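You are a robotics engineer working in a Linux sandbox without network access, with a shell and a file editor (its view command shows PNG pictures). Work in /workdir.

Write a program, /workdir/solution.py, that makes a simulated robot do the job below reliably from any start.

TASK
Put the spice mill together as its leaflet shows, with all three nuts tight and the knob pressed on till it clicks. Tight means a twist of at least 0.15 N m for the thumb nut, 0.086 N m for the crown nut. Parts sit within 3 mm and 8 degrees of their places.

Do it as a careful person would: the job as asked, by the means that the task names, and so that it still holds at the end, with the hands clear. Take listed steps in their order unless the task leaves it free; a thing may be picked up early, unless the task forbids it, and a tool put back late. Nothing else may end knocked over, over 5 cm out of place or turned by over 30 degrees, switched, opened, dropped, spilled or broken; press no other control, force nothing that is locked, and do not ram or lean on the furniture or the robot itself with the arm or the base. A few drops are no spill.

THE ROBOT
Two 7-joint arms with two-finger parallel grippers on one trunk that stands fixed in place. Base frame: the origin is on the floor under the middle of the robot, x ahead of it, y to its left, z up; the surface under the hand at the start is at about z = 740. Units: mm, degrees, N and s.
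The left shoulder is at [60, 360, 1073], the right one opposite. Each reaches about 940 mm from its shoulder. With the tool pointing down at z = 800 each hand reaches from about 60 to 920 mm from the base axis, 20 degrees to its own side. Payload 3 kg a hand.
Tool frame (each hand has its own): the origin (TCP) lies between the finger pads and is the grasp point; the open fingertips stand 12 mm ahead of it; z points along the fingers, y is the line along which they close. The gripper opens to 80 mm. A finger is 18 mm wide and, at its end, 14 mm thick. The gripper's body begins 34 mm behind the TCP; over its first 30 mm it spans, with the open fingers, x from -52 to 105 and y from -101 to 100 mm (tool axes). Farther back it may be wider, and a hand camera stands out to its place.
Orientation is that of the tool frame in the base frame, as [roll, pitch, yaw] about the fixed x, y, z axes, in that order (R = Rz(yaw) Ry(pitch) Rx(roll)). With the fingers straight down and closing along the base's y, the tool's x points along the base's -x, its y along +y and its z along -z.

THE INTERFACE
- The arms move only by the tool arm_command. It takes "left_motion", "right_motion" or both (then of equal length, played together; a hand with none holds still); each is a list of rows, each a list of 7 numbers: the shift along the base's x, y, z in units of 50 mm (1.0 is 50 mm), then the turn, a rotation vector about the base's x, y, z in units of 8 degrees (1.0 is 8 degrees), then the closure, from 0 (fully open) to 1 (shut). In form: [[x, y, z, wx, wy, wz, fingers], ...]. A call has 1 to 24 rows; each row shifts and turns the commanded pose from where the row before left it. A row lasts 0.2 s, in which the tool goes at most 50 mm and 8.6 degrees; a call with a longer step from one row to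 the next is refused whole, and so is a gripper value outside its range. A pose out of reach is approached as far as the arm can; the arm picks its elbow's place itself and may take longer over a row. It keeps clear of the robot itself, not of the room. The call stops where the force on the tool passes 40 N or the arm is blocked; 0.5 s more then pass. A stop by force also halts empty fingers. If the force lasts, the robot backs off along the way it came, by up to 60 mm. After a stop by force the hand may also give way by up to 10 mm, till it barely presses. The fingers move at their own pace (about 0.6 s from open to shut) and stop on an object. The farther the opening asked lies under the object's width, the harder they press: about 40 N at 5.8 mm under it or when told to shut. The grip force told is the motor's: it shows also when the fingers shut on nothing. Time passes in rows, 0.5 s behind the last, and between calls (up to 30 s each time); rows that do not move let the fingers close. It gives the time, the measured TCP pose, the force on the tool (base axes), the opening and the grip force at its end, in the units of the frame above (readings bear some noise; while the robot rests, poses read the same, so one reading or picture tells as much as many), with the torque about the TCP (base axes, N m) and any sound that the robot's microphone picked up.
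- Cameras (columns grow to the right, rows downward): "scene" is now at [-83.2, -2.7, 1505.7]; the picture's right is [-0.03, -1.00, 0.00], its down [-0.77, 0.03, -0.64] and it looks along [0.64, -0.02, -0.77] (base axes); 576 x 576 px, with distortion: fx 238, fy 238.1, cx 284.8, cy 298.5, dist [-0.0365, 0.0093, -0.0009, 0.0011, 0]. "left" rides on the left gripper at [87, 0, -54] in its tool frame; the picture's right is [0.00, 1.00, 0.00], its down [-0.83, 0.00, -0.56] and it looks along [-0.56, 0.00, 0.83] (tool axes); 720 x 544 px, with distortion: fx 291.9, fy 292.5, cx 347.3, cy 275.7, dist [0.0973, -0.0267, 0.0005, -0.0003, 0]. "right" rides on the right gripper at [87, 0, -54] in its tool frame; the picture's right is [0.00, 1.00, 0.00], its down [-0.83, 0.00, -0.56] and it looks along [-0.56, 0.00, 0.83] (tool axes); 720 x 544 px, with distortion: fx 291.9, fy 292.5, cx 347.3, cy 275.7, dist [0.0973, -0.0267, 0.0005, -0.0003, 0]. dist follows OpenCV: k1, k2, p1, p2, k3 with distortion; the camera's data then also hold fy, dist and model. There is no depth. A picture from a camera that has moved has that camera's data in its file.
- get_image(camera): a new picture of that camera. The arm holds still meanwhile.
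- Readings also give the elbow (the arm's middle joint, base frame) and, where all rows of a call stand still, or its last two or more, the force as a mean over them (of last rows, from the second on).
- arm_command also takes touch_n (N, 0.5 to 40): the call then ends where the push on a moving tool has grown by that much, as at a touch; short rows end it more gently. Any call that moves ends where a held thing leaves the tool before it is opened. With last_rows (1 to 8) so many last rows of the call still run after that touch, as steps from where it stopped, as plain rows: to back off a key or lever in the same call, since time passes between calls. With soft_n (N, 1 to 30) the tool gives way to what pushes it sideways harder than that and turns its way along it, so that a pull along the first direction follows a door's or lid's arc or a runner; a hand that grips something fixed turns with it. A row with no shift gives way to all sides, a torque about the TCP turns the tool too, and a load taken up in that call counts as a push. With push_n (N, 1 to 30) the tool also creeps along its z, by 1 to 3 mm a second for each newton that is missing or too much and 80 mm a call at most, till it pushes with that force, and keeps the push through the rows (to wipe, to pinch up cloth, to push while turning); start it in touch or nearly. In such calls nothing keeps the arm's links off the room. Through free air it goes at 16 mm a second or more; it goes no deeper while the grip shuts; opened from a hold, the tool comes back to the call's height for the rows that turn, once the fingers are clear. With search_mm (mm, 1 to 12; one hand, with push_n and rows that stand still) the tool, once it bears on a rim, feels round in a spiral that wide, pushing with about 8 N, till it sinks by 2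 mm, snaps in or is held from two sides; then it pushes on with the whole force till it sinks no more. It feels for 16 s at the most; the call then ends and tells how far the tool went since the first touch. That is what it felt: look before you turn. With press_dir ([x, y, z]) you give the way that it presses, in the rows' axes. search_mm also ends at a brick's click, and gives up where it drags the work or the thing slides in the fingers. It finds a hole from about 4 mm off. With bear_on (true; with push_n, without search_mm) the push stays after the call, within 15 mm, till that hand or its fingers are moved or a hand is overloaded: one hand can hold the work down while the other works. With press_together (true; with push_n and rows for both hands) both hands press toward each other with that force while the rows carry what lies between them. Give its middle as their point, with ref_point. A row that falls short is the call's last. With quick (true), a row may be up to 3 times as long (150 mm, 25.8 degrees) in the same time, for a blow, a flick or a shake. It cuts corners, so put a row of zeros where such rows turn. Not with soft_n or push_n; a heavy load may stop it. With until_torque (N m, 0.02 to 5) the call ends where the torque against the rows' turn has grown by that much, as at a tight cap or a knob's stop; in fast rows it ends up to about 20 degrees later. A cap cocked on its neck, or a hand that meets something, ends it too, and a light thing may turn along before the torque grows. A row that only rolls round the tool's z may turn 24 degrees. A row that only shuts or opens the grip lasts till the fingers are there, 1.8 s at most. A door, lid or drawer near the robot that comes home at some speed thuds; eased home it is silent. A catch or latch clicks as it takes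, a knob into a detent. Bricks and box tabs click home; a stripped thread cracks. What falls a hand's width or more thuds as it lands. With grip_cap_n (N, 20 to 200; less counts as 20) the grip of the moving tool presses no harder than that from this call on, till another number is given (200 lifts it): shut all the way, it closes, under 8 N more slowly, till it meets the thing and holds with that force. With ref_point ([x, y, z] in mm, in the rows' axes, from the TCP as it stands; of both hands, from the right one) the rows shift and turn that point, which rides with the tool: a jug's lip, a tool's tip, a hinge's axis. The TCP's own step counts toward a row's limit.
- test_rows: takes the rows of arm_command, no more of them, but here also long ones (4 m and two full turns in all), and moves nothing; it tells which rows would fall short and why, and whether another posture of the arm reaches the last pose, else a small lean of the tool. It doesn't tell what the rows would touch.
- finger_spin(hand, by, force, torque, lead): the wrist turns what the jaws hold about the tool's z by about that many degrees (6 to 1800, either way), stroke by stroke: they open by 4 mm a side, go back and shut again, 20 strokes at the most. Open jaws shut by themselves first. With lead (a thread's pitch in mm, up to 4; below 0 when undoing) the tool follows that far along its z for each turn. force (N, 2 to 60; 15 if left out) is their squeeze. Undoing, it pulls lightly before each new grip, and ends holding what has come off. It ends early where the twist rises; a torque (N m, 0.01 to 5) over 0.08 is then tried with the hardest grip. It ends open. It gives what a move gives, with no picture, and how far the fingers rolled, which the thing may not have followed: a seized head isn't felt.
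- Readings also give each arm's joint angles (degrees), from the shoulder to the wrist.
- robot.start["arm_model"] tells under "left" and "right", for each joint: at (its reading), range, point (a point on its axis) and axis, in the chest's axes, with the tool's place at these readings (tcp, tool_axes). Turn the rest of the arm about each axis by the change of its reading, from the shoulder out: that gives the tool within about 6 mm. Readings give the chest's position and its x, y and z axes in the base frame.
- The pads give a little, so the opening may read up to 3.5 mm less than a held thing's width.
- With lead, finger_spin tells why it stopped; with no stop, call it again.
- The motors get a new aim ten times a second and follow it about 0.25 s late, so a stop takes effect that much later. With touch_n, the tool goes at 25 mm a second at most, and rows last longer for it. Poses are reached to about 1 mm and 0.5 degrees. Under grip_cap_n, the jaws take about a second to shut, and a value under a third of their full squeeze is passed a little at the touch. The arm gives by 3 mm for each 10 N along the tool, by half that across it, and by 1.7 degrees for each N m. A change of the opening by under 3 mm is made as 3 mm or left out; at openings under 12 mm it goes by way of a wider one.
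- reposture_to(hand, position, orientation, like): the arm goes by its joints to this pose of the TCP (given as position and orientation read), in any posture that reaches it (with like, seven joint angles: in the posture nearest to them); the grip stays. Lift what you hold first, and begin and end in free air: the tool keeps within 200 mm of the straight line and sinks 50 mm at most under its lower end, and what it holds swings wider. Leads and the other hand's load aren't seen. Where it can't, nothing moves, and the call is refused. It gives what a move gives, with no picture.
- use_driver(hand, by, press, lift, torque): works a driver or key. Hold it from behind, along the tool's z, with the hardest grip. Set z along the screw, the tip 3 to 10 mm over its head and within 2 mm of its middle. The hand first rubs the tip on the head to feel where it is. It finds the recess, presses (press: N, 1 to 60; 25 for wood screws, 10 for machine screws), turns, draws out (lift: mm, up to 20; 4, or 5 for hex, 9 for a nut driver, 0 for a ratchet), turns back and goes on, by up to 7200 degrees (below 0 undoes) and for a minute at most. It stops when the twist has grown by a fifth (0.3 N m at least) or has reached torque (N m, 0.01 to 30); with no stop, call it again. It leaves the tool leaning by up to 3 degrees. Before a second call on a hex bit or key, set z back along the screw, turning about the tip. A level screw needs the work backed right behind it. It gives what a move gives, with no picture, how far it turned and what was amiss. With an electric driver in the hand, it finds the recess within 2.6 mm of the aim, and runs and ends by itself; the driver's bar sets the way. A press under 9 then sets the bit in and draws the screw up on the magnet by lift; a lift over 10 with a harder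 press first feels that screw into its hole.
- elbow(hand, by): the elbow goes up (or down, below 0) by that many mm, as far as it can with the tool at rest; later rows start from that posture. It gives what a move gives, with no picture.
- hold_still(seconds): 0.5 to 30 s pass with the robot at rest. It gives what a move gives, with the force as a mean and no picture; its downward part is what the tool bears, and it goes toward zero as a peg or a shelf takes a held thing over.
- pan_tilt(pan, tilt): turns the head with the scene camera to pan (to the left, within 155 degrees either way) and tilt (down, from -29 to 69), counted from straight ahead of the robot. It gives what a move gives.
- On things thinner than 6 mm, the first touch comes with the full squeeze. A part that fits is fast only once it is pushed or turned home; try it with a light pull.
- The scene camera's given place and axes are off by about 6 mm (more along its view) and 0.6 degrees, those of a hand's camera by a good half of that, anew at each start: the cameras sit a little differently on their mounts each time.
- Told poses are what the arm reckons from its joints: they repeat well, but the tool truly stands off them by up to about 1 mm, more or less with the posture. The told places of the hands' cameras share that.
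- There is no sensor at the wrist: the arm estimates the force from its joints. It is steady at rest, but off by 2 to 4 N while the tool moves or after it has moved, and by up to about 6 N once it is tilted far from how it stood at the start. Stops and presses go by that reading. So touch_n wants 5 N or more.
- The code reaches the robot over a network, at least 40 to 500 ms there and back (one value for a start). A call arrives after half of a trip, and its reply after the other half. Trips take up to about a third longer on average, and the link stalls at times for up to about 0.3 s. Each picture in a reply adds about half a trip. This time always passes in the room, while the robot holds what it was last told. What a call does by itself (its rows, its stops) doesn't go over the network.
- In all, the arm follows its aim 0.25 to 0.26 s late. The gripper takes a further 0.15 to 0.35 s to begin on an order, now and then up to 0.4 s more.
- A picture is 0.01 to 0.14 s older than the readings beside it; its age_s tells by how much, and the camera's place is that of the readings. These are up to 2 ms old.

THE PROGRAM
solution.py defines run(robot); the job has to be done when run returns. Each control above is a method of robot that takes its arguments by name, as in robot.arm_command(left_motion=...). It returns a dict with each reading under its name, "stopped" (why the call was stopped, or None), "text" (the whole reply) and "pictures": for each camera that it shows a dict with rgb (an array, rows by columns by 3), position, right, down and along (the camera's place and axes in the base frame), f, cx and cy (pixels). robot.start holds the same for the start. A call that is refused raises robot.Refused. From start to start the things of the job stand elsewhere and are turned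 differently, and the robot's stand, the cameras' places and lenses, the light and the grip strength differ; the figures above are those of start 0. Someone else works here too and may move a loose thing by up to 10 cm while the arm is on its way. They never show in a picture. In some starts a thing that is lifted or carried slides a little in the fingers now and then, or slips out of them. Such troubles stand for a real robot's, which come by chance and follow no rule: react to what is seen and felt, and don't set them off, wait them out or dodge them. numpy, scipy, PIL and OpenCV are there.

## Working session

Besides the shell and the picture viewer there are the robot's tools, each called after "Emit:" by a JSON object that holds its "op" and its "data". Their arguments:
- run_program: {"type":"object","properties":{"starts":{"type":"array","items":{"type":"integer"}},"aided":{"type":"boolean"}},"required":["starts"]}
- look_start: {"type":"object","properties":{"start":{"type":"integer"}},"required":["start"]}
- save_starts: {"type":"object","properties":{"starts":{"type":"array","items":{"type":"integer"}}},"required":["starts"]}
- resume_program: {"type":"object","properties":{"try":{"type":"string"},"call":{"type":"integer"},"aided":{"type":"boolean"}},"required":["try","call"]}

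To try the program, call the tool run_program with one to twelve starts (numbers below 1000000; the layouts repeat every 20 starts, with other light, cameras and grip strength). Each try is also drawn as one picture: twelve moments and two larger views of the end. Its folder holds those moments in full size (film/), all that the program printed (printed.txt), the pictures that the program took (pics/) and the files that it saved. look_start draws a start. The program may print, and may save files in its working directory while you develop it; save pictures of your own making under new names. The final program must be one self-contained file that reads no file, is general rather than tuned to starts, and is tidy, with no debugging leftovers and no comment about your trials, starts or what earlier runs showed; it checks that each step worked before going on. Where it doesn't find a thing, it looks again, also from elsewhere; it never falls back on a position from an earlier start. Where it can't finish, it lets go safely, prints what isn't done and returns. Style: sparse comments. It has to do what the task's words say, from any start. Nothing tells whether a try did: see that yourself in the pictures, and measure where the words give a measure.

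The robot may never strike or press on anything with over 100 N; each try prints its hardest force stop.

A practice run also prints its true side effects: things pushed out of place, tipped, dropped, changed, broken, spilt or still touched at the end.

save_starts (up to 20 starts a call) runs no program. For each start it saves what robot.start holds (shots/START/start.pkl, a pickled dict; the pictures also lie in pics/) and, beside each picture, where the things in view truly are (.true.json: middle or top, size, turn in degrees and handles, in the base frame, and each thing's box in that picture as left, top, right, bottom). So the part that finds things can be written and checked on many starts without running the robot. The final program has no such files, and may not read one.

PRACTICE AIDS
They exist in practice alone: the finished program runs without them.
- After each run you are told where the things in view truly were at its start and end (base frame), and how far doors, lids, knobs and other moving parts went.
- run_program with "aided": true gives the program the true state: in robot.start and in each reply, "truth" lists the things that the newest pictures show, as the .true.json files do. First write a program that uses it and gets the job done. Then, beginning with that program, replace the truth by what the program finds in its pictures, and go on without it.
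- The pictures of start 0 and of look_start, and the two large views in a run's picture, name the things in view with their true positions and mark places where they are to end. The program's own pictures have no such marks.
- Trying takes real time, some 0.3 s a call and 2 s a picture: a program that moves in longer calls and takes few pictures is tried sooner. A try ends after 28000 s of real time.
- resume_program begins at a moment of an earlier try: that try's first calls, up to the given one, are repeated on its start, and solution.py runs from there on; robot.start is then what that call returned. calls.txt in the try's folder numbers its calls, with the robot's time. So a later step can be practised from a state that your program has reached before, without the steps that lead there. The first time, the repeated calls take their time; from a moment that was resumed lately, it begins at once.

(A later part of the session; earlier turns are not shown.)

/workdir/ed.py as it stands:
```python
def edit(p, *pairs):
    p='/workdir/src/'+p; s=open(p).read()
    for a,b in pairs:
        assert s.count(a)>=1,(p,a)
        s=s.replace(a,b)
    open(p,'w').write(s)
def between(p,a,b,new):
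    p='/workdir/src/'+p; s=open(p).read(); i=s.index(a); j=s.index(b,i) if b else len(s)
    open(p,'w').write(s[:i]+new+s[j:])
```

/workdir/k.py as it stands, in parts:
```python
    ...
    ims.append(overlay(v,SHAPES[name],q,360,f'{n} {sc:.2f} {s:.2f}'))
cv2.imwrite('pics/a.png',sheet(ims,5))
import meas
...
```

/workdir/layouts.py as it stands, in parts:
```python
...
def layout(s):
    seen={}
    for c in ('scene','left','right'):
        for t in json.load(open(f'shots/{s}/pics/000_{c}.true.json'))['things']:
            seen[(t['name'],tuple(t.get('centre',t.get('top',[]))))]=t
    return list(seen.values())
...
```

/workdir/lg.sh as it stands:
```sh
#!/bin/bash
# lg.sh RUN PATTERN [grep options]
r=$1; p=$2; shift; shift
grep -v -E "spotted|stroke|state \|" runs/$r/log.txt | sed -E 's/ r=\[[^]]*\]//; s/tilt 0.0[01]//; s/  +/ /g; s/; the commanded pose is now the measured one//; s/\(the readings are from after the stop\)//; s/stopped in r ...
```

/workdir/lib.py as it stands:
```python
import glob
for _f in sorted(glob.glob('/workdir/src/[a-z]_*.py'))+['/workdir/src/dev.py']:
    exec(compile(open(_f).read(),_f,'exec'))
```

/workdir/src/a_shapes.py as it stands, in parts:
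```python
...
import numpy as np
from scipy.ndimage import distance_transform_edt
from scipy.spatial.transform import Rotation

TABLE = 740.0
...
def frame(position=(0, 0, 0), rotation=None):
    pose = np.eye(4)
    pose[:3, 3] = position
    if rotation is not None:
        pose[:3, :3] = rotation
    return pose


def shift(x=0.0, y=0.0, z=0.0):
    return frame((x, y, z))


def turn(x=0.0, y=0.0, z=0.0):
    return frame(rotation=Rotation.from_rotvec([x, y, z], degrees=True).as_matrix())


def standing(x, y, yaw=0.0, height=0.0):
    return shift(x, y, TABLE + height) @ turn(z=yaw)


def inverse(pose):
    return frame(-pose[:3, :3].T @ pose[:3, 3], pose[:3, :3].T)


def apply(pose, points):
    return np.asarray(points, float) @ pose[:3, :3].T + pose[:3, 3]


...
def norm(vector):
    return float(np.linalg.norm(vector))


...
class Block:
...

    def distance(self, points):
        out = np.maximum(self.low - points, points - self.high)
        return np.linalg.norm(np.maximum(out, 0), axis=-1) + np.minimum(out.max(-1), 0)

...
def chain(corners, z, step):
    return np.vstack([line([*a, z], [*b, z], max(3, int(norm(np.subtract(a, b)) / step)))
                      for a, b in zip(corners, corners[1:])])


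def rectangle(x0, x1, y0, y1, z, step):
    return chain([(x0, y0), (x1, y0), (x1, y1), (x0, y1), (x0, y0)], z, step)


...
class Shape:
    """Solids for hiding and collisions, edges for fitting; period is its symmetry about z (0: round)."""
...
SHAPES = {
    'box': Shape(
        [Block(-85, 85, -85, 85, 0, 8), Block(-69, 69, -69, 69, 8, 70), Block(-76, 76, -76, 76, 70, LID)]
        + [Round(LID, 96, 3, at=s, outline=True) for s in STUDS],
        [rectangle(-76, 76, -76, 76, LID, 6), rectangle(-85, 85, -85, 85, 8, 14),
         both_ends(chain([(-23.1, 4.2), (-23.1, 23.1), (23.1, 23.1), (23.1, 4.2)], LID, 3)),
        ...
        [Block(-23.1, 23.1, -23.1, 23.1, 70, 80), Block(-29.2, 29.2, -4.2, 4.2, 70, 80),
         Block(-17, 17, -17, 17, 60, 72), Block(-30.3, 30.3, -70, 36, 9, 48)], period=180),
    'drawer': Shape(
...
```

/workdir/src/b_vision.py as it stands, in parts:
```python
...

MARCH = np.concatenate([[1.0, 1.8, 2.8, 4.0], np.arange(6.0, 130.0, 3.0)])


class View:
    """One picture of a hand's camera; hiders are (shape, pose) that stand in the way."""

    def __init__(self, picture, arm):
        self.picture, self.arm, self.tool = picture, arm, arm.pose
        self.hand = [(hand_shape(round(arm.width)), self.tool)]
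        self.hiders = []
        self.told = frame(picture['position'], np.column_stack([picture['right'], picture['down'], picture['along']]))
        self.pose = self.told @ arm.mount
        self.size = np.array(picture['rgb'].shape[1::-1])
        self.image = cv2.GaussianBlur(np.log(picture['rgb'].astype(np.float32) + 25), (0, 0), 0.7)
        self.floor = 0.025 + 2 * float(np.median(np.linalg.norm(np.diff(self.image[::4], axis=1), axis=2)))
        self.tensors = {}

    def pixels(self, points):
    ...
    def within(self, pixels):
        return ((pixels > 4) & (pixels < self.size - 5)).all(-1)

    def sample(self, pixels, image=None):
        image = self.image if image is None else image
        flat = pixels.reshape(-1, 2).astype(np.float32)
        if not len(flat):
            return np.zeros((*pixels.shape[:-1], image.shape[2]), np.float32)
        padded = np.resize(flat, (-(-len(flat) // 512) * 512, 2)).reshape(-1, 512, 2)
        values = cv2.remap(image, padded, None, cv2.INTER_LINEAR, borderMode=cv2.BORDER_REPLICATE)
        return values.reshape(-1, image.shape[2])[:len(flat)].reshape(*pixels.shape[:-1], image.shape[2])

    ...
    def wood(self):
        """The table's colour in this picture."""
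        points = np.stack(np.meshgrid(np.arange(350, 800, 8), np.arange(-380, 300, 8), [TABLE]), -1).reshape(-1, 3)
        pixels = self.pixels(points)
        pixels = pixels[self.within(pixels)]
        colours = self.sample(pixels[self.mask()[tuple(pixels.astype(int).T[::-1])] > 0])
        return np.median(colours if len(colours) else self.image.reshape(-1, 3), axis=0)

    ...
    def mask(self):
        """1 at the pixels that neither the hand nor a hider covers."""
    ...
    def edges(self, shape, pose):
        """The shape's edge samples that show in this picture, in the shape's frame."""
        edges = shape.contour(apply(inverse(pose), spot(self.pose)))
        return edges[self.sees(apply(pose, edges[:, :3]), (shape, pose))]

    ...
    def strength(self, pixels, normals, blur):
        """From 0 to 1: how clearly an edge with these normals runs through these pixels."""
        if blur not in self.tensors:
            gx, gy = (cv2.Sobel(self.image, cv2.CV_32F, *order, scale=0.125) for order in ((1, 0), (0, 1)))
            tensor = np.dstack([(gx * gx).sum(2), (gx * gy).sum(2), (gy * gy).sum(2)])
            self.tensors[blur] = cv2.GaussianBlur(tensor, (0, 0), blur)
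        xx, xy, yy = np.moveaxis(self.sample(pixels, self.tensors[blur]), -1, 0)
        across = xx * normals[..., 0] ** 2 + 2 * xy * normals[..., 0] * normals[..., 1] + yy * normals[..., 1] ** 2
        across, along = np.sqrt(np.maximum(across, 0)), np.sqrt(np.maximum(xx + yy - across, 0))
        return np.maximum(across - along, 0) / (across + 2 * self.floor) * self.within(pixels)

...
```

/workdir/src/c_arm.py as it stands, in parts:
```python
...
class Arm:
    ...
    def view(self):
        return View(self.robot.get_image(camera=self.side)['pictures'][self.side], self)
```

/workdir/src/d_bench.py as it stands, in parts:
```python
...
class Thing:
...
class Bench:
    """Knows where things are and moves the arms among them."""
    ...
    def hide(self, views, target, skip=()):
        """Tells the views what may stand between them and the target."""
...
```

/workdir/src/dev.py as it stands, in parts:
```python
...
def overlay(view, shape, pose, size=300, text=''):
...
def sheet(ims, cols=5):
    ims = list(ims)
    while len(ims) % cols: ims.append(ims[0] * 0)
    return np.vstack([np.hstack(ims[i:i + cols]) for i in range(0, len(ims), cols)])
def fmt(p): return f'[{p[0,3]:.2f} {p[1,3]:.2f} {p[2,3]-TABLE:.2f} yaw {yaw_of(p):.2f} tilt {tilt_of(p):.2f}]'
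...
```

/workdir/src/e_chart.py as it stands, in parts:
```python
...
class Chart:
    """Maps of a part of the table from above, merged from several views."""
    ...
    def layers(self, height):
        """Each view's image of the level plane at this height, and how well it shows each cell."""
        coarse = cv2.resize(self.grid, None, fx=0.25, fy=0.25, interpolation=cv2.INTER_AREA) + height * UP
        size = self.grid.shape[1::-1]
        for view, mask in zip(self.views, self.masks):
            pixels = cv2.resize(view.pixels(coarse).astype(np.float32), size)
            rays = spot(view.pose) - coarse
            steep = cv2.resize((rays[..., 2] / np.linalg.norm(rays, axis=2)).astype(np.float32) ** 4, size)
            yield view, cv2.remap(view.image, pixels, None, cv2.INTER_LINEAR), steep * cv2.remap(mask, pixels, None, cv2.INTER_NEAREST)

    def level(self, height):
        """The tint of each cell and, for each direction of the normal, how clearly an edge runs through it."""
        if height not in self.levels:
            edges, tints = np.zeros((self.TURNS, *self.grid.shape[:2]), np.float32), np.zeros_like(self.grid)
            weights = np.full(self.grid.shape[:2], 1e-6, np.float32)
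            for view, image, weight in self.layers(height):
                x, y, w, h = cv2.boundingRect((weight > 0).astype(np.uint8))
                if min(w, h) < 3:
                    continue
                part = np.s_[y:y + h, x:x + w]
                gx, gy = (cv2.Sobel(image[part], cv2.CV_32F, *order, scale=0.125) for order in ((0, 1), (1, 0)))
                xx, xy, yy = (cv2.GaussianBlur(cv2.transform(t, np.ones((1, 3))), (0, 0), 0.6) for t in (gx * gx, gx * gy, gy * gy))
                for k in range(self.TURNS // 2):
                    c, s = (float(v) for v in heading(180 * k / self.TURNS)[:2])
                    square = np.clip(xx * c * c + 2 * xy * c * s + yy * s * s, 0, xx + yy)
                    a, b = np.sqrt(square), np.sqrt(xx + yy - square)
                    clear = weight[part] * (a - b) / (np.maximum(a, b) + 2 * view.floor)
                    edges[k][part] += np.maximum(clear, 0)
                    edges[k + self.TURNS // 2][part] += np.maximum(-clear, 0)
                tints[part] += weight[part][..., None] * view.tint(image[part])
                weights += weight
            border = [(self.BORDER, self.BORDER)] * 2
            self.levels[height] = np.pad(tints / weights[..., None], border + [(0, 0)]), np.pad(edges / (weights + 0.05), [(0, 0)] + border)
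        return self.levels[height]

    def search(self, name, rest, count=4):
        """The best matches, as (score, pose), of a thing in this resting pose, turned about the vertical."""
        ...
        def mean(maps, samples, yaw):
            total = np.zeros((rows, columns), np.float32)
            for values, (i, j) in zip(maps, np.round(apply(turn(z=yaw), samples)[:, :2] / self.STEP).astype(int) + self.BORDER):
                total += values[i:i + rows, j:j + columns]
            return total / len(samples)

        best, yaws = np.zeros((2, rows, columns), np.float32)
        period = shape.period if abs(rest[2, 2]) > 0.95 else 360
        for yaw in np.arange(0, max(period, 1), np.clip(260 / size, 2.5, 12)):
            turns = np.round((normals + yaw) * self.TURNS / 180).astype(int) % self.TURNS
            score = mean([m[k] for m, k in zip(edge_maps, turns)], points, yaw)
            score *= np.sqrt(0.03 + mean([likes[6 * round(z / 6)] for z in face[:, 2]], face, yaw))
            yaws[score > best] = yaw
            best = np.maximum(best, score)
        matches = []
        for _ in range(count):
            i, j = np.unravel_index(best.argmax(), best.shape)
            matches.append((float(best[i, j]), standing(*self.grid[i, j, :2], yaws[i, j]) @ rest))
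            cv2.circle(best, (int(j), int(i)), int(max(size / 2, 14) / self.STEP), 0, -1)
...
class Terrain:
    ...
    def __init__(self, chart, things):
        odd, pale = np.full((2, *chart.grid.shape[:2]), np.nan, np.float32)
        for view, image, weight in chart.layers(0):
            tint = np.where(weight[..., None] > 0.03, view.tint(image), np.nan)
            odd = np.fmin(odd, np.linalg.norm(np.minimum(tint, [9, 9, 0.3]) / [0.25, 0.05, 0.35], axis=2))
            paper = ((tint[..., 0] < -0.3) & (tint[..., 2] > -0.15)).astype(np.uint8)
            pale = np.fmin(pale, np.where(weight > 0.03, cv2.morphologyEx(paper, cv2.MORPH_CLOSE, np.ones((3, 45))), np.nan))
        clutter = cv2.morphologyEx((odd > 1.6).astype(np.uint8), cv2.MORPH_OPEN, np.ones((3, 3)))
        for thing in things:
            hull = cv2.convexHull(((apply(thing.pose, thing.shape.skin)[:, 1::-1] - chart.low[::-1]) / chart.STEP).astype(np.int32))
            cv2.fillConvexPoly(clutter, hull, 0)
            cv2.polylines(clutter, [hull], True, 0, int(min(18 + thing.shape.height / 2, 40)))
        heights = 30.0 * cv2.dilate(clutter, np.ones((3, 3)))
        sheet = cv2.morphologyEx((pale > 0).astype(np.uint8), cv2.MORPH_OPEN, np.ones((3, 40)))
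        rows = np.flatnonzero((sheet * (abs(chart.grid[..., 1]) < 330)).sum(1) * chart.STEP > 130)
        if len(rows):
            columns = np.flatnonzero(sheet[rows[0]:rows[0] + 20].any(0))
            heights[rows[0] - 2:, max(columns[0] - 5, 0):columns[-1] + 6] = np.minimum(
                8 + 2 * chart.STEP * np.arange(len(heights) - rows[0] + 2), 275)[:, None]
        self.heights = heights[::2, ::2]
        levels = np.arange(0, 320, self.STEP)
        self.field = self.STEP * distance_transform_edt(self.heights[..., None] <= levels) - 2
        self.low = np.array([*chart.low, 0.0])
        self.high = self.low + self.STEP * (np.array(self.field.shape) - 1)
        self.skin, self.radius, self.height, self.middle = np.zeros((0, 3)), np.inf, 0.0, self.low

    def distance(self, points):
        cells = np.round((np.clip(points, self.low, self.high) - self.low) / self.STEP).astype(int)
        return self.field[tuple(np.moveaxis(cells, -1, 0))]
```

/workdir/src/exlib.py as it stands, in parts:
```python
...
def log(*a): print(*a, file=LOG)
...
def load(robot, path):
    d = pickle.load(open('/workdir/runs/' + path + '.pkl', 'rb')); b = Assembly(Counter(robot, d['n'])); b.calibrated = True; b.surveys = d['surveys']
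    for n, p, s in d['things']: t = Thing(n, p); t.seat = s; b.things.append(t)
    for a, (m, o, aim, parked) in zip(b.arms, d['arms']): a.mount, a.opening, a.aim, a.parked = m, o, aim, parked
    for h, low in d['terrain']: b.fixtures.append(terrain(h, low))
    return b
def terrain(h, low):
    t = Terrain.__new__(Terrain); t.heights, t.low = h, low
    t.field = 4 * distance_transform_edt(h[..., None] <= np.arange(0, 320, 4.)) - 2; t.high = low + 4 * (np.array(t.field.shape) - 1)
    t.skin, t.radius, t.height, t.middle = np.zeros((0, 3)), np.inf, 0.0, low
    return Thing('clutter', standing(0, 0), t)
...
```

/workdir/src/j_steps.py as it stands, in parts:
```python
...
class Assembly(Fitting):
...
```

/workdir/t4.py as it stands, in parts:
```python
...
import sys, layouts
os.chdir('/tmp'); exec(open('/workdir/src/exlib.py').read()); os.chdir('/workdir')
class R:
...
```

```bash
cd /workdir && python3 - <<'EOF'
from ed import *
edit('a_shapes.py',
 ("from scipy.ndimage import distance_transform_edt\n",""),
 ("[Block(-85, 85, -85, 85, 0, 8), Block(-69, 69, -69, 69, 8, 70),","[Block(-85, 85, -85, 85, 0, 10), Block(-70, 70, -70, 70, 10, 70),"),
 ("rectangle(-85, 85, -85, 85, 8, 14)","rectangle(-85, 85, -85, 85, 10, 14)"),
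 ("Block(-30.3, 30.3, -70, 36, 9, 48)","Block(-30.3, 30.3, -71, 36, 10, 48)"))
edit('b_vision.py',("        self.tensors = {}\n",""))
between('b_vision.py',"        if blur not in self.tensors:","        across = xx *","""        corners = np.clip([pixels.reshape(-1, 2).min(0) - 14, pixels.reshape(-1, 2).max(0) + 14], [[0], [8]], self.size - [[8], [0]])
        (left, top), (right, bottom) = corners.astype(int)
        tensor = edge_tensor(self.image[top:bottom, left:right], blur)
        xx, xy, yy = np.moveaxis(self.sample(pixels - (left, top), tensor), -1, 0)
""")
edit('b_vision.py',("class View:\n",'''def edge_tensor(image, blur):
    gx, gy = (cv2.Sobel(image, cv2.CV_32F, *order, scale=0.125) for order in ((1, 0), (0, 1)))
    return cv2.GaussianBlur(np.dstack([cv2.transform(t, np.ones((1, 3))) for t in (gx * gx, gx * gy, gy * gy)]), (0, 0), blur)


class View:
'''))
edit('e_chart.py',
 ("""                gx, gy = (cv2.Sobel(image[part], cv2.CV_32F, *order, scale=0.125) for order in ((0, 1), (1, 0)))
                xx, xy, yy = (cv2.GaussianBlur(cv2.transform(t, np.ones((1, 3))), (0, 0), 0.6) for t in (gx * gx, gx * gy, gy * gy))
""","""                yy, xy, xx = cv2.split(edge_tensor(image[part], 0.6))
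"""),
 ("""            border = [(self.BORDER, self.BORDER)] * 2
            self.levels[height] = np.pad(tints / weights[..., None], border + [(0, 0)]), np.pad(edges / (weights + 0.05), [(0, 0)] + border)
""","""            edges *= 255 / (weights + 0.05)
            border = [(self.BORDER, self.BORDER)] * 2
            self.levels[height] = (np.pad((tints / weights[..., None]).astype(np.float16), border + [(0, 0)]),
                                   np.pad(edges.astype(np.uint8), [(0, 0)] + border))
"""),
 ("total += values[i:i + rows, j:j + columns]","cv2.accumulate(values[i:i + rows, j:j + columns], total)"),
 ("score = mean([m[k] for m, k in zip(edge_maps, turns)], points, yaw)","score = mean([m[k] for m, k in zip(edge_maps, turns)], points, yaw) / 255"))
between('e_chart.py',"        self.heights = heights[::2, ::2]","        self.low = np.array([*chart.low","""        self.heights = heights[::2, ::2]
        self.field = self.distances()
""")
edit('e_chart.py',("    def distance(self, points):\n        cells","""    def distances(self):
        flat = [np.minimum(self.STEP * cv2.distanceTransform((self.heights <= z).astype(np.uint8), cv2.DIST_L2, 5), 250)
                for z in np.arange(0, 320, self.STEP)]
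        return np.dstack([np.min([np.hypot(flat[k - j], self.STEP * j) for j in range(min(k, 8) + 1)], axis=0).astype(np.uint8)
                          for k in range(len(flat))])

    def distance(self, points):
        cells"""),("return self.field[tuple(np.moveaxis(cells, -1, 0))]","return self.field[tuple(np.moveaxis(cells, -1, 0))] - 2.0"))
edit('exlib.py',("t.field = 4 * distance_transform_edt(h[..., None] <= np.arange(0, 320, 4.)) - 2;","t.field = t.distances();"))
edit('f_survey.py',("-69.2","-70.2"))
EOF
cat > rp.py <<'EOF'
# replay helpers: views from a run's saved pictures
from lib import *
import json, types, sys, resource
class R:
    start=pickle.load(open('/workdir/shots/1/start.pkl','rb')); Refused=Exception
CAM=frame([87,0,-54],np.column_stack([[0,1,0],[-0.829,0,-0.559],[-0.559,0,0.829]]))
def shots(run):
    return sorted((int(os.path.basename(f).split('_')[0]),f) for f in glob.glob(f'/workdir/runs/{run}/pics/*.png') if 'scene' not in f and '/000_' not in f)
def mkview(b,f,width=80):
    p=json.load(open(f[:-3]+'json')); p['rgb']=cv2.imread(f)[...,::-1].copy(); arm=b.arms['right' in f]
    tool=frame(p['position'],np.column_stack([p['right'],p['down'],p['along']]))@inverse(CAM)
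    v=View(p,types.SimpleNamespace(pose=tool,width=width,mount=arm.mount)); v.arm=arm; return v
def mem(): return resource.getrusage(resource.RUSAGE_SELF).ru_maxrss//1024
def survey(run,first=0,b=None):
    b=b or Assembly(R); fs=[f for n,f in shots(run) if n>=first][:16]; b.log=[]
    Bench.note=lambda self,tag,thing,views,pose,support,was=None: b.log.append((thing.name,pose,support)) if tag=='spotted' else None
    b.overview=lambda:[mkview(b,f) for f in fs[:8]]; b.box_views=lambda:[mkview(b,f) for f in fs[8:]]
    b.survey(); return b
if __name__=='__main__':
    print('base',mem()); t=time.time(); b=survey(sys.argv[1],int(sys.argv[2])); print(mem(),'MB',time.time()-t)
    for n,p,s in b.log: print(n,fmt(p),round(s,2))
EOF
python3 rp.py 028_start8 0
```

```text
base 84
334 MB 15.112607479095459
hopper [682.13 313.31 0.27 yaw 177.94 tilt 0.00] 0.79
crank [684.45 -142.15 -1.83 yaw 35.09 tilt 0.00] 0.86
ring [522.60 -23.81 -0.19 yaw 90.18 tilt 0.00] 0.95
collar [545.35 -248.37 -1.20 yaw 0.00 tilt 0.00] 0.74
block [692.21 217.46 -0.68 yaw 26.77 tilt 0.00] 0.97
spindle [692.31 217.68 6.10 yaw 26.77 tilt 0.00] 0.82
drawer [381.84 -89.70 -0.46 yaw -92.98 tilt 0.00] 0.7
washer [537.10 343.15 0.04 yaw 0.00 tilt 0.00] 0.93
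cone [424.56 174.46 0.23 yaw -0.00 tilt 0.00] 0.9
thumb nut [650.19 -233.90 -1.09 yaw -0.00 tilt 0.00] 0.86
spacer [592.58 -126.75 -1.03 yaw -0.00 tilt 0.00] 0.84
crown nut [627.99 -188.35 -1.19 yaw -0.00 tilt 0.00] 0.78
knob [500.96 101.49 12.39 yaw 79.98 tilt 90.00] 0.83/workdir/src/e_chart.py:148: RuntimeWarning: overflow encountered in multiply
  flat = [np.minimum(self.STEP * cv2.distanceTransform((self.heights <= z).astype(np.uint8), cv2.DIST_L2, 5), 250)
```

```bash
cd /workdir && python3 - <<'EOF'
from ed import *
edit('b_vision.py',
 ("""        self.image = cv2.GaussianBlur(np.log(picture['rgb'].astype(np.float32) + 25), (0, 0), 0.7)
        self.floor = 0.025 + 2 * float(np.median(np.linalg.norm(np.diff(self.image[::4], axis=1), axis=2)))
""","""        image = cv2.GaussianBlur(np.log(picture['rgb'].astype(np.float32) + 25), (0, 0), 0.7)
        self.image = (image * GAIN).astype(np.uint16)
        self.floor = 0.025 + 2 * float(np.median(np.linalg.norm(np.diff(image[::4], axis=1), axis=2)))
"""),
 ("np.arange(6.0, 130.0, 3.0)])\n","np.arange(6.0, 130.0, 3.0)])\nGAIN = np.float32(10000)\n"),
 ("return values.reshape(-1, image.shape[2])[:len(flat)].reshape(*pixels.shape[:-1], image.shape[2])",
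  "values = values.reshape(-1, image.shape[2])[:len(flat)].reshape(*pixels.shape[:-1], image.shape[2])\n        return values / GAIN if image is self.image else values"),
 ("else self.image.reshape(-1, 3), axis=0)","else self.image.reshape(-1, 3) / GAIN, axis=0)"),
 ("edge_tensor(self.image[top:bottom, left:right], blur)","edge_tensor(self.image[top:bottom, left:right] / GAIN, blur)"))
edit('e_chart.py',("yield view, cv2.remap(view.image, pixels, None, cv2.INTER_LINEAR), steep * cv2.remap(mask, pixels, None, cv2.INTER_NEAREST)",
 "yield (view, cv2.remap(view.image, pixels, None, cv2.INTER_LINEAR) / GAIN,\n                   steep * cv2.remap(mask, pixels, None, cv2.INTER_NEAREST))"),
 ("np.minimum(self.STEP * cv2.distanceTransform((self.heights <= z).astype(np.uint8), cv2.DIST_L2, 5), 250)","self.STEP * np.minimum(cv2.distanceTransform((self.heights <= z).astype(np.uint8), cv2.DIST_L2, 5), 60)"),
 ("        if height not in self.levels:\n","        if height not in self.levels:\n            if len(self.levels) > 8:\n                del self.levels[max(self.levels)]\n"))
EOF
python3 rp.py 028_start8 0 | head -3
cat > /tmp/a.py <<'EOF'
from rp import *
b=survey('028_start8',0); vs=[mkview(b,f) for n,f in shots('028_start8')[:16]]
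t=Thing('thumb nut',standing(863,-250)); b.hide(vs,None); ims=[]
for i,v in enumerate(vs):
    px=v.pixels(apply(t.pose,(0,0,14)))
    if v.within(px): ims.append(overlay(v,t.shape,t.pose,220,f'{i} m{v.mask()[int(px[1]),int(px[0])]} {len(v.edges(t.shape,t.pose))}'))
cv2.imwrite('pics/a.png',sheet(ims,6))
c=Chart(vs); print([(round(s,2),fmt(p)) for s,p in c.search('thumb nut',np.eye(4),8)])
print(c.level(12)[0][64+int((863-260)/2),64+int((-250+600)/2)+4])
EOF
PYTHONPATH=. python3 /tmp/a.py
```

```text
base 84
263 MB 15.618279457092285
hopper [682.13 313.31 0.28 yaw 177.94 tilt 0.00] 0.79Traceback (most recent call last):
  File "/tmp/a.py", line 1, in <module>
    from rp import *
  File "/workdir/rp.py", line 2, in <module>
    from lib import *
  File "/workdir/lib.py", line 3, in <module>
    exec(compile(open(_f).read(),_f,'exec'))
    ~~~~^^^^^^^^^^^^^^^^^^^^^^^^^^^^^^^^^^^^
  File "/workdir/src/a_shapes.py", line 7, in <module>
    import cv2
ModuleNotFoundError: No module named 'cv2'
```

View /workdir/pics/a.png

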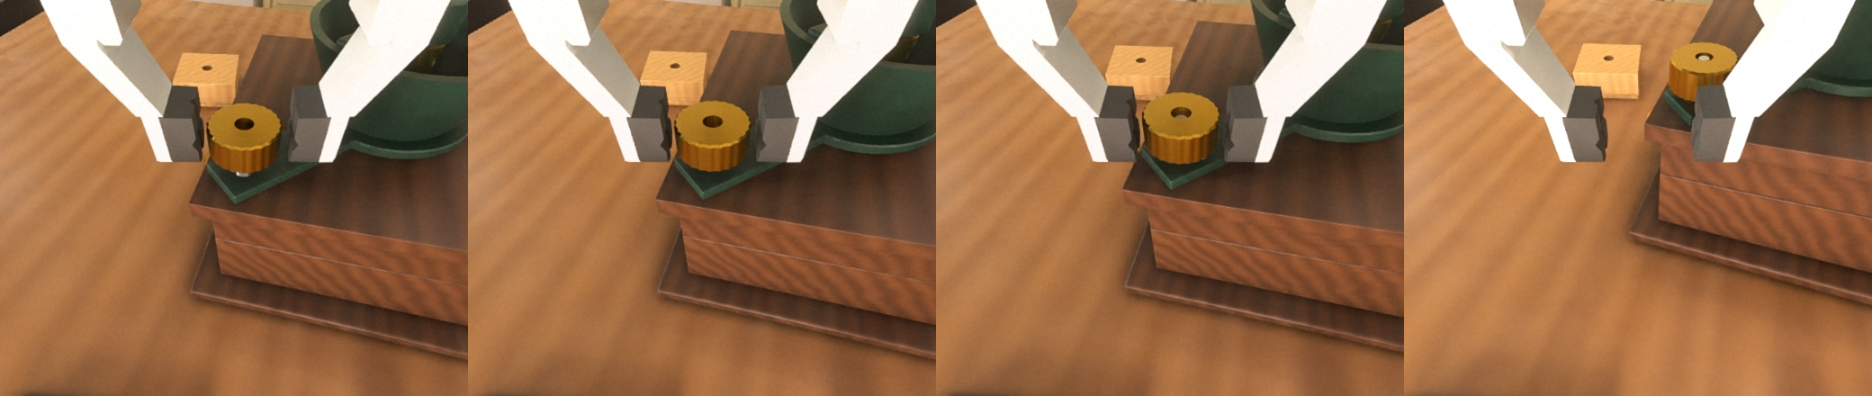

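```bash
cd /workdir && python3 - < /tmp/a.py
```

```text
[(0.13, '[860.00 -250.00 0.00 yaw 0.00 tilt 0.00]'), (0.06, '[526.00 -506.00 0.00 yaw 0.00 tilt 0.00]'), (0.06, '[524.00 -416.00 0.00 yaw 0.00 tilt 0.00]'), (0.05, '[772.00 -422.00 0.00 yaw 0.00 tilt 0.00]'), (0.05, '[524.00 -572.00 0.00 yaw 0.00 tilt 0.00]'), (0.05, '[714.00 -568.00 0.00 yaw 0.00 tilt 0.00]'), (0.04, '[624.00 -568.00 0.00 yaw 0.00 tilt 0.00]'), (0.04, '[574.00 -462.00 0.00 yaw 0.00 tilt 0.00]')]
[-0.    0.17  0.37]
```

View /workdir/pics/a.png

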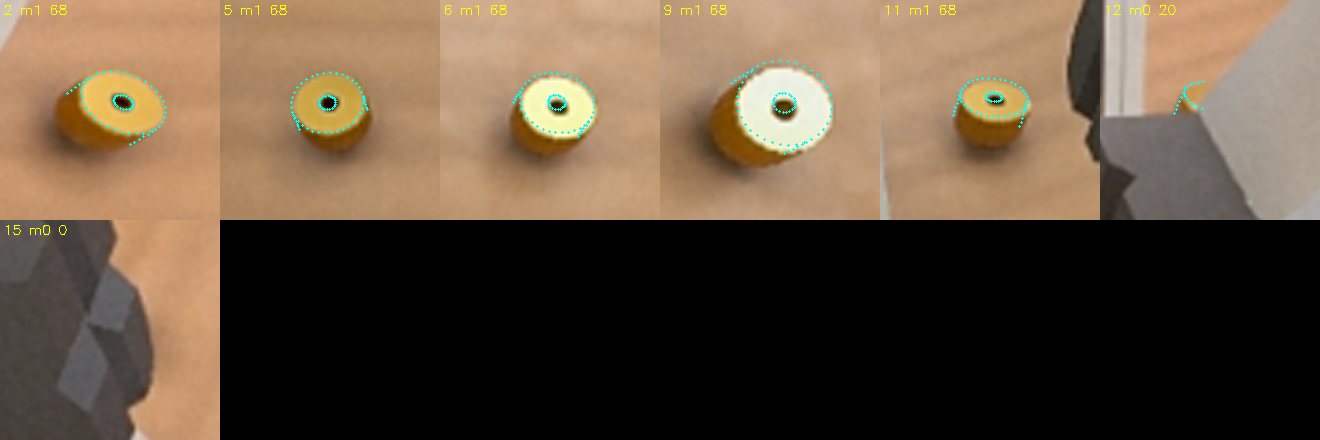

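```bash
cd /workdir && cat > /tmp/a.py <<'EOF'
from rp import *
import re
b=Assembly(R); res=[]
for run in ['027_start0','028_start7','028_start8','028_start3','028_start1','028_start12']:
    S=dict(shots(run)); L=[l for l in open(f'runs/{run}/log.txt') if ' held ' in l or ' found ' in l]; L=[l for l in L if l[0]=='#']; sight=None; out=[]
    for i,l in enumerate(L):
        if ' found ' in l: sight=None; continue
        c=int(l.split()[1][1:])
        if (i+1<len(L) and L[i+1].split()[1]==f'c{c}') or c not in S: continue
        v=lambda k:np.array(re.search(k+r'\[([^]]*)\]',l).group(1).split(),float)
        n=re.search(r'held ([a-z ]+) \[',l).group(1); m=re.search(r'\[(\S+) (\S+) (\S+) yaw (\S+) tilt (\S+)\]',l); x,y,z,yaw,t=map(float,m.groups())
        if t>45: continue
        p=json.load(open(S[c][:-3]+'json')); cam=frame(p['position'],np.column_stack([p['right'],p['down'],p['along']]))
        was=standing(*(np.array([x,y,z])-v('d='))[:2],yaw,z-v('d=')[2]); fit=frame([x,y,z+TABLE])@turn(*v(' r='))@frame(rotation=was[:3,:3])
        E=SHAPES[n].edges[:,:3]; px=lambda P:(lambda q:q[:,:2]/q[:,2:]*q[:,2].mean()*0+q[:,:2]/q[:,2:]*apply(inverse(cam)@was,E)[:,2].mean())(apply(inverse(cam)@P,E))
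        off=px(fit)-px(was); a=np.linalg.norm(off,axis=1).mean()
        if sight is None: sight=off; continue
        s=np.linalg.norm(off-sight,axis=1).mean(); out.append(f'{n[:5]} {a:.1f}/{s:.1f}')
    print(run,' '.join(out))
EOF
python3 - < /tmp/a.py
```

```text
027_start0 drawe 34.9/35.3 crank 1.5/4.5
028_start7 
028_start8 drawe 111.0/113.0 drawe 2.3/5.8 drawe 2.0/6.9 drawe 2.7/5.3
028_start3 cone 0.3/2.4
028_start1 
028_start12 drawe 1.5/1.3
```

```bash
cd /workdir && python3 - <<'EOF'
s=open('rp.py').read()
a=s.index('def shots'); b=s.index('def mkview')
s=s[:a]+'''def shots(run):
    fs=sorted((int(os.path.basename(f).split('_')[0]),f) for f in glob.glob(f'/workdir/runs/{run}/pics/*.png') if 'scene' not in f and '/000_' not in f)
    cs=[int(l.split()[0]) for l in open(f'/workdir/runs/{run}/calls.txt') if 'get_image' in l]
    return [(c,f) for c,(n,f) in zip(cs[len(cs)-len(fs):],fs)]
'''+s[b:]
open('rp.py','w').write(s)
EOF
python3 - < /tmp/a.py; ls runs/027_start0/pics/*.png | wc -l; grep -c get_image runs/027_start0/calls.txt
```

```text
027_start0 drawe 0.8/0.2 drawe 0.9/0.5 spind 0.7/0.7 cone 0.3/0.3 ring 0.5/0.9 space 1.0/0.5 hoppe 0.6/0.3 thumb 0.7/0.8 thumb 1.8/1.7 washe 0.2/0.1 colla 0.3/0.4 crank 1.3/0.6 crank 0.3/0.4 crown 0.7/0.6 crown 1.0/0.3 knob 0.8/0.6
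028_start7 cone 0.3/0.3 drawe 0.4/1.1 spind 0.3/0.5 cone 0.4/0.5 ring 0.4/0.6 space 0.7/0.2 hoppe 0.9/0.4 thumb 0.5/0.0 thumb 0.4/0.2 washe 0.8/0.3 colla 0.7/0.5 crank 0.8/0.4 crown 0.8/0.6
028_start8 drawe 0.6/1.1 drawe 2.2/2.8 drawe 0.8/0.9 drawe 0.5/1.3 drawe 2.9/3.5 drawe 0.9/1.3 drawe 0.4/1.0 drawe 0.5/0.3 drawe 1.5/1.3 drawe 1.0/1.1 drawe 0.6/0.9 drawe 1.2/1.4 drawe 1.4/1.5 drawe 1.8/2.2 drawe 0.9/0.9 drawe 1.0/1.1 drawe 1.7/1.9 spind 0.1/0.3 cone 0.5/0.6 ring 0.9/0.1 space 0.8/0.1 hoppe 0.3/0.3 thumb 0.4/0.5
028_start3 drawe 0.3/0.5 spind 0.3/0.2 cone 0.3/0.2 ring 0.2/0.8
028_start1 drawe 0.5/0.2 spind 0.4/0.5 cone 0.6/0.2 ring 0.8/0.5
028_start12 drawe 0.5/0.8 drawe 0.9/1.1 drawe 0.9/0.7 drawe 0.8/0.7 drawe 0.7/0.8 drawe 0.6/1.1 drawe 0.7/0.7 drawe 0.9/1.2 drawe 0.6/0.9 drawe 0.9/1.3
180
177
```

```bash
cd /workdir && python3 - <<'EOF'
from rp import *
import layouts
for t in layouts.layout(1): print(t['name'],t.get('size'),end='; ')
S=dict(shots('027_start0')); b=Assembly(R)
d=pickle.load(open('runs/027_start0/step1.pkl','rb'))
for a,(m,o,aim,p) in zip(b.arms,d['arms']): a.mount=m
box=[p for n,p,s in d['things'] if n=='box'][0]
ims=[]
for c,out in ((241,46),(251,0),(248,0)):
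    if c not in S: continue
    v=mkview(b,S[c],0); k=box@shift(0,-70-out,10)
    sh=Shape(SHAPES['drawer knob'].solids,[SHAPES['drawer knob'].edges,chain([(32,-20),(32,19.5),(-32,19.5),(-32,-20)],0,2),chain([(32,19.5),(-32,19.5)],-8,2)]); sh.skin=np.vstack([sh.skin,sh.edges[:,:3]])
    ims.append(overlay(v,sh,k@shift(0,-8,20)@turn(x=90),560))
cv2.imwrite('pics/a.png',np.hstack(ims))
EOF
echo; A=934 ./lg.sh 027_start0 . | head -20
```

```text
spice mill box [170.0, 170.0, 96.0]; mill drawer [64.0, 129.0, 40.0]; mill spindle [15.0, 15.0, 104.0]; cone burr [30.0, 30.0, 20.0]; ring burr [56.0, 45.0, 16.0]; brass spacer [16.0, 16.0, 20.0]; mill hopper [147.0, 147.0, 42.0]; nylon washer [22.0, 22.0, 5.0]; copper collar [38.0, 38.0, 8.0]; mill crank [92.0, 18.0, 20.0]; thumb nut [25.0, 25.0, 14.0]; thumb nut [25.0, 25.0, 14.0]; crown nut [23.0, 23.0, 19.0]; crank knob [26.0, 26.0, 34.0]; spindle block [60.0, 60.0, 22.0]; spice mill leaflet [420.0, 193.0, 265.0]; 
 c934 EVENT stopped in row 3 (left hand): it sank and bears again, or is held from two sides ['the left tool went since the first touch: [-2.8, 2.8, -10.5]', 'stops 
 c934 search 1.8 left p=[ 635.5 -138.6 171.2] F=[-3. 0.8 1.4] w=24.8 stopped in row 3 (left hand): it sank and bears again, or is held from ['the left tool went sinc
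 c935 sink 1.7 left p=[ 635.6 -138.7 171.1] F=[-3. 0.6 3.4] w=24.8 
 c936 push 1.2 left p=[ 636. -139.1 170.6] F=[-3. 0.1 11.7] w=24.8 
 c937 push 0.7 left p=[ 636.4 -139.3 170.1] F=[-3.4 1.6 17.6] w=24.8 
 c938 EVENT ['heard: snap', 'stops so far: 1, the hardest at 40 N']
 c938 push -0.6 left p=[ 637.1 -139.8 168.8] F=[-4.7 2.8 24.9] w=24.8 ['heard: snap']
=== done 16 the knob call 942 t=1540.0
#116 c947 box box [630.60 -68.59 -0.65 yaw -82.63 ] d=[ 0.05 -0.03 -0.23] s=0.94 ERR [-0.4 -0.6 -0.7] true yaw -83.0 tilt 0
#117 c947 crank crank [630.04 -68.82 132.65 yaw -85.24 tilt 0.36] d=[-0.74 -0.07 -0.66] s=0.91 ERR [ 0. 0.2 -0.6] true yaw -85.0 tilt 1
#118 c964 box box [630.54 -68.62 -0.74 yaw -82.58 ] d=[-0.06 -0.02 -0.09] s=0.94 ERR [-0.5 -0.6 -0.7] true yaw -83.0 tilt 0
#119 c964 crank crank [630.12 -68.80 132.66 yaw -82.98 tilt 0.29] d=[0.13 0.04 0.09] s=0.82 ERR [-0.5 0.4 -0.5] true yaw -83.0 tilt 1
=== done 17 pointing the crank call 964 t=1566.3
```

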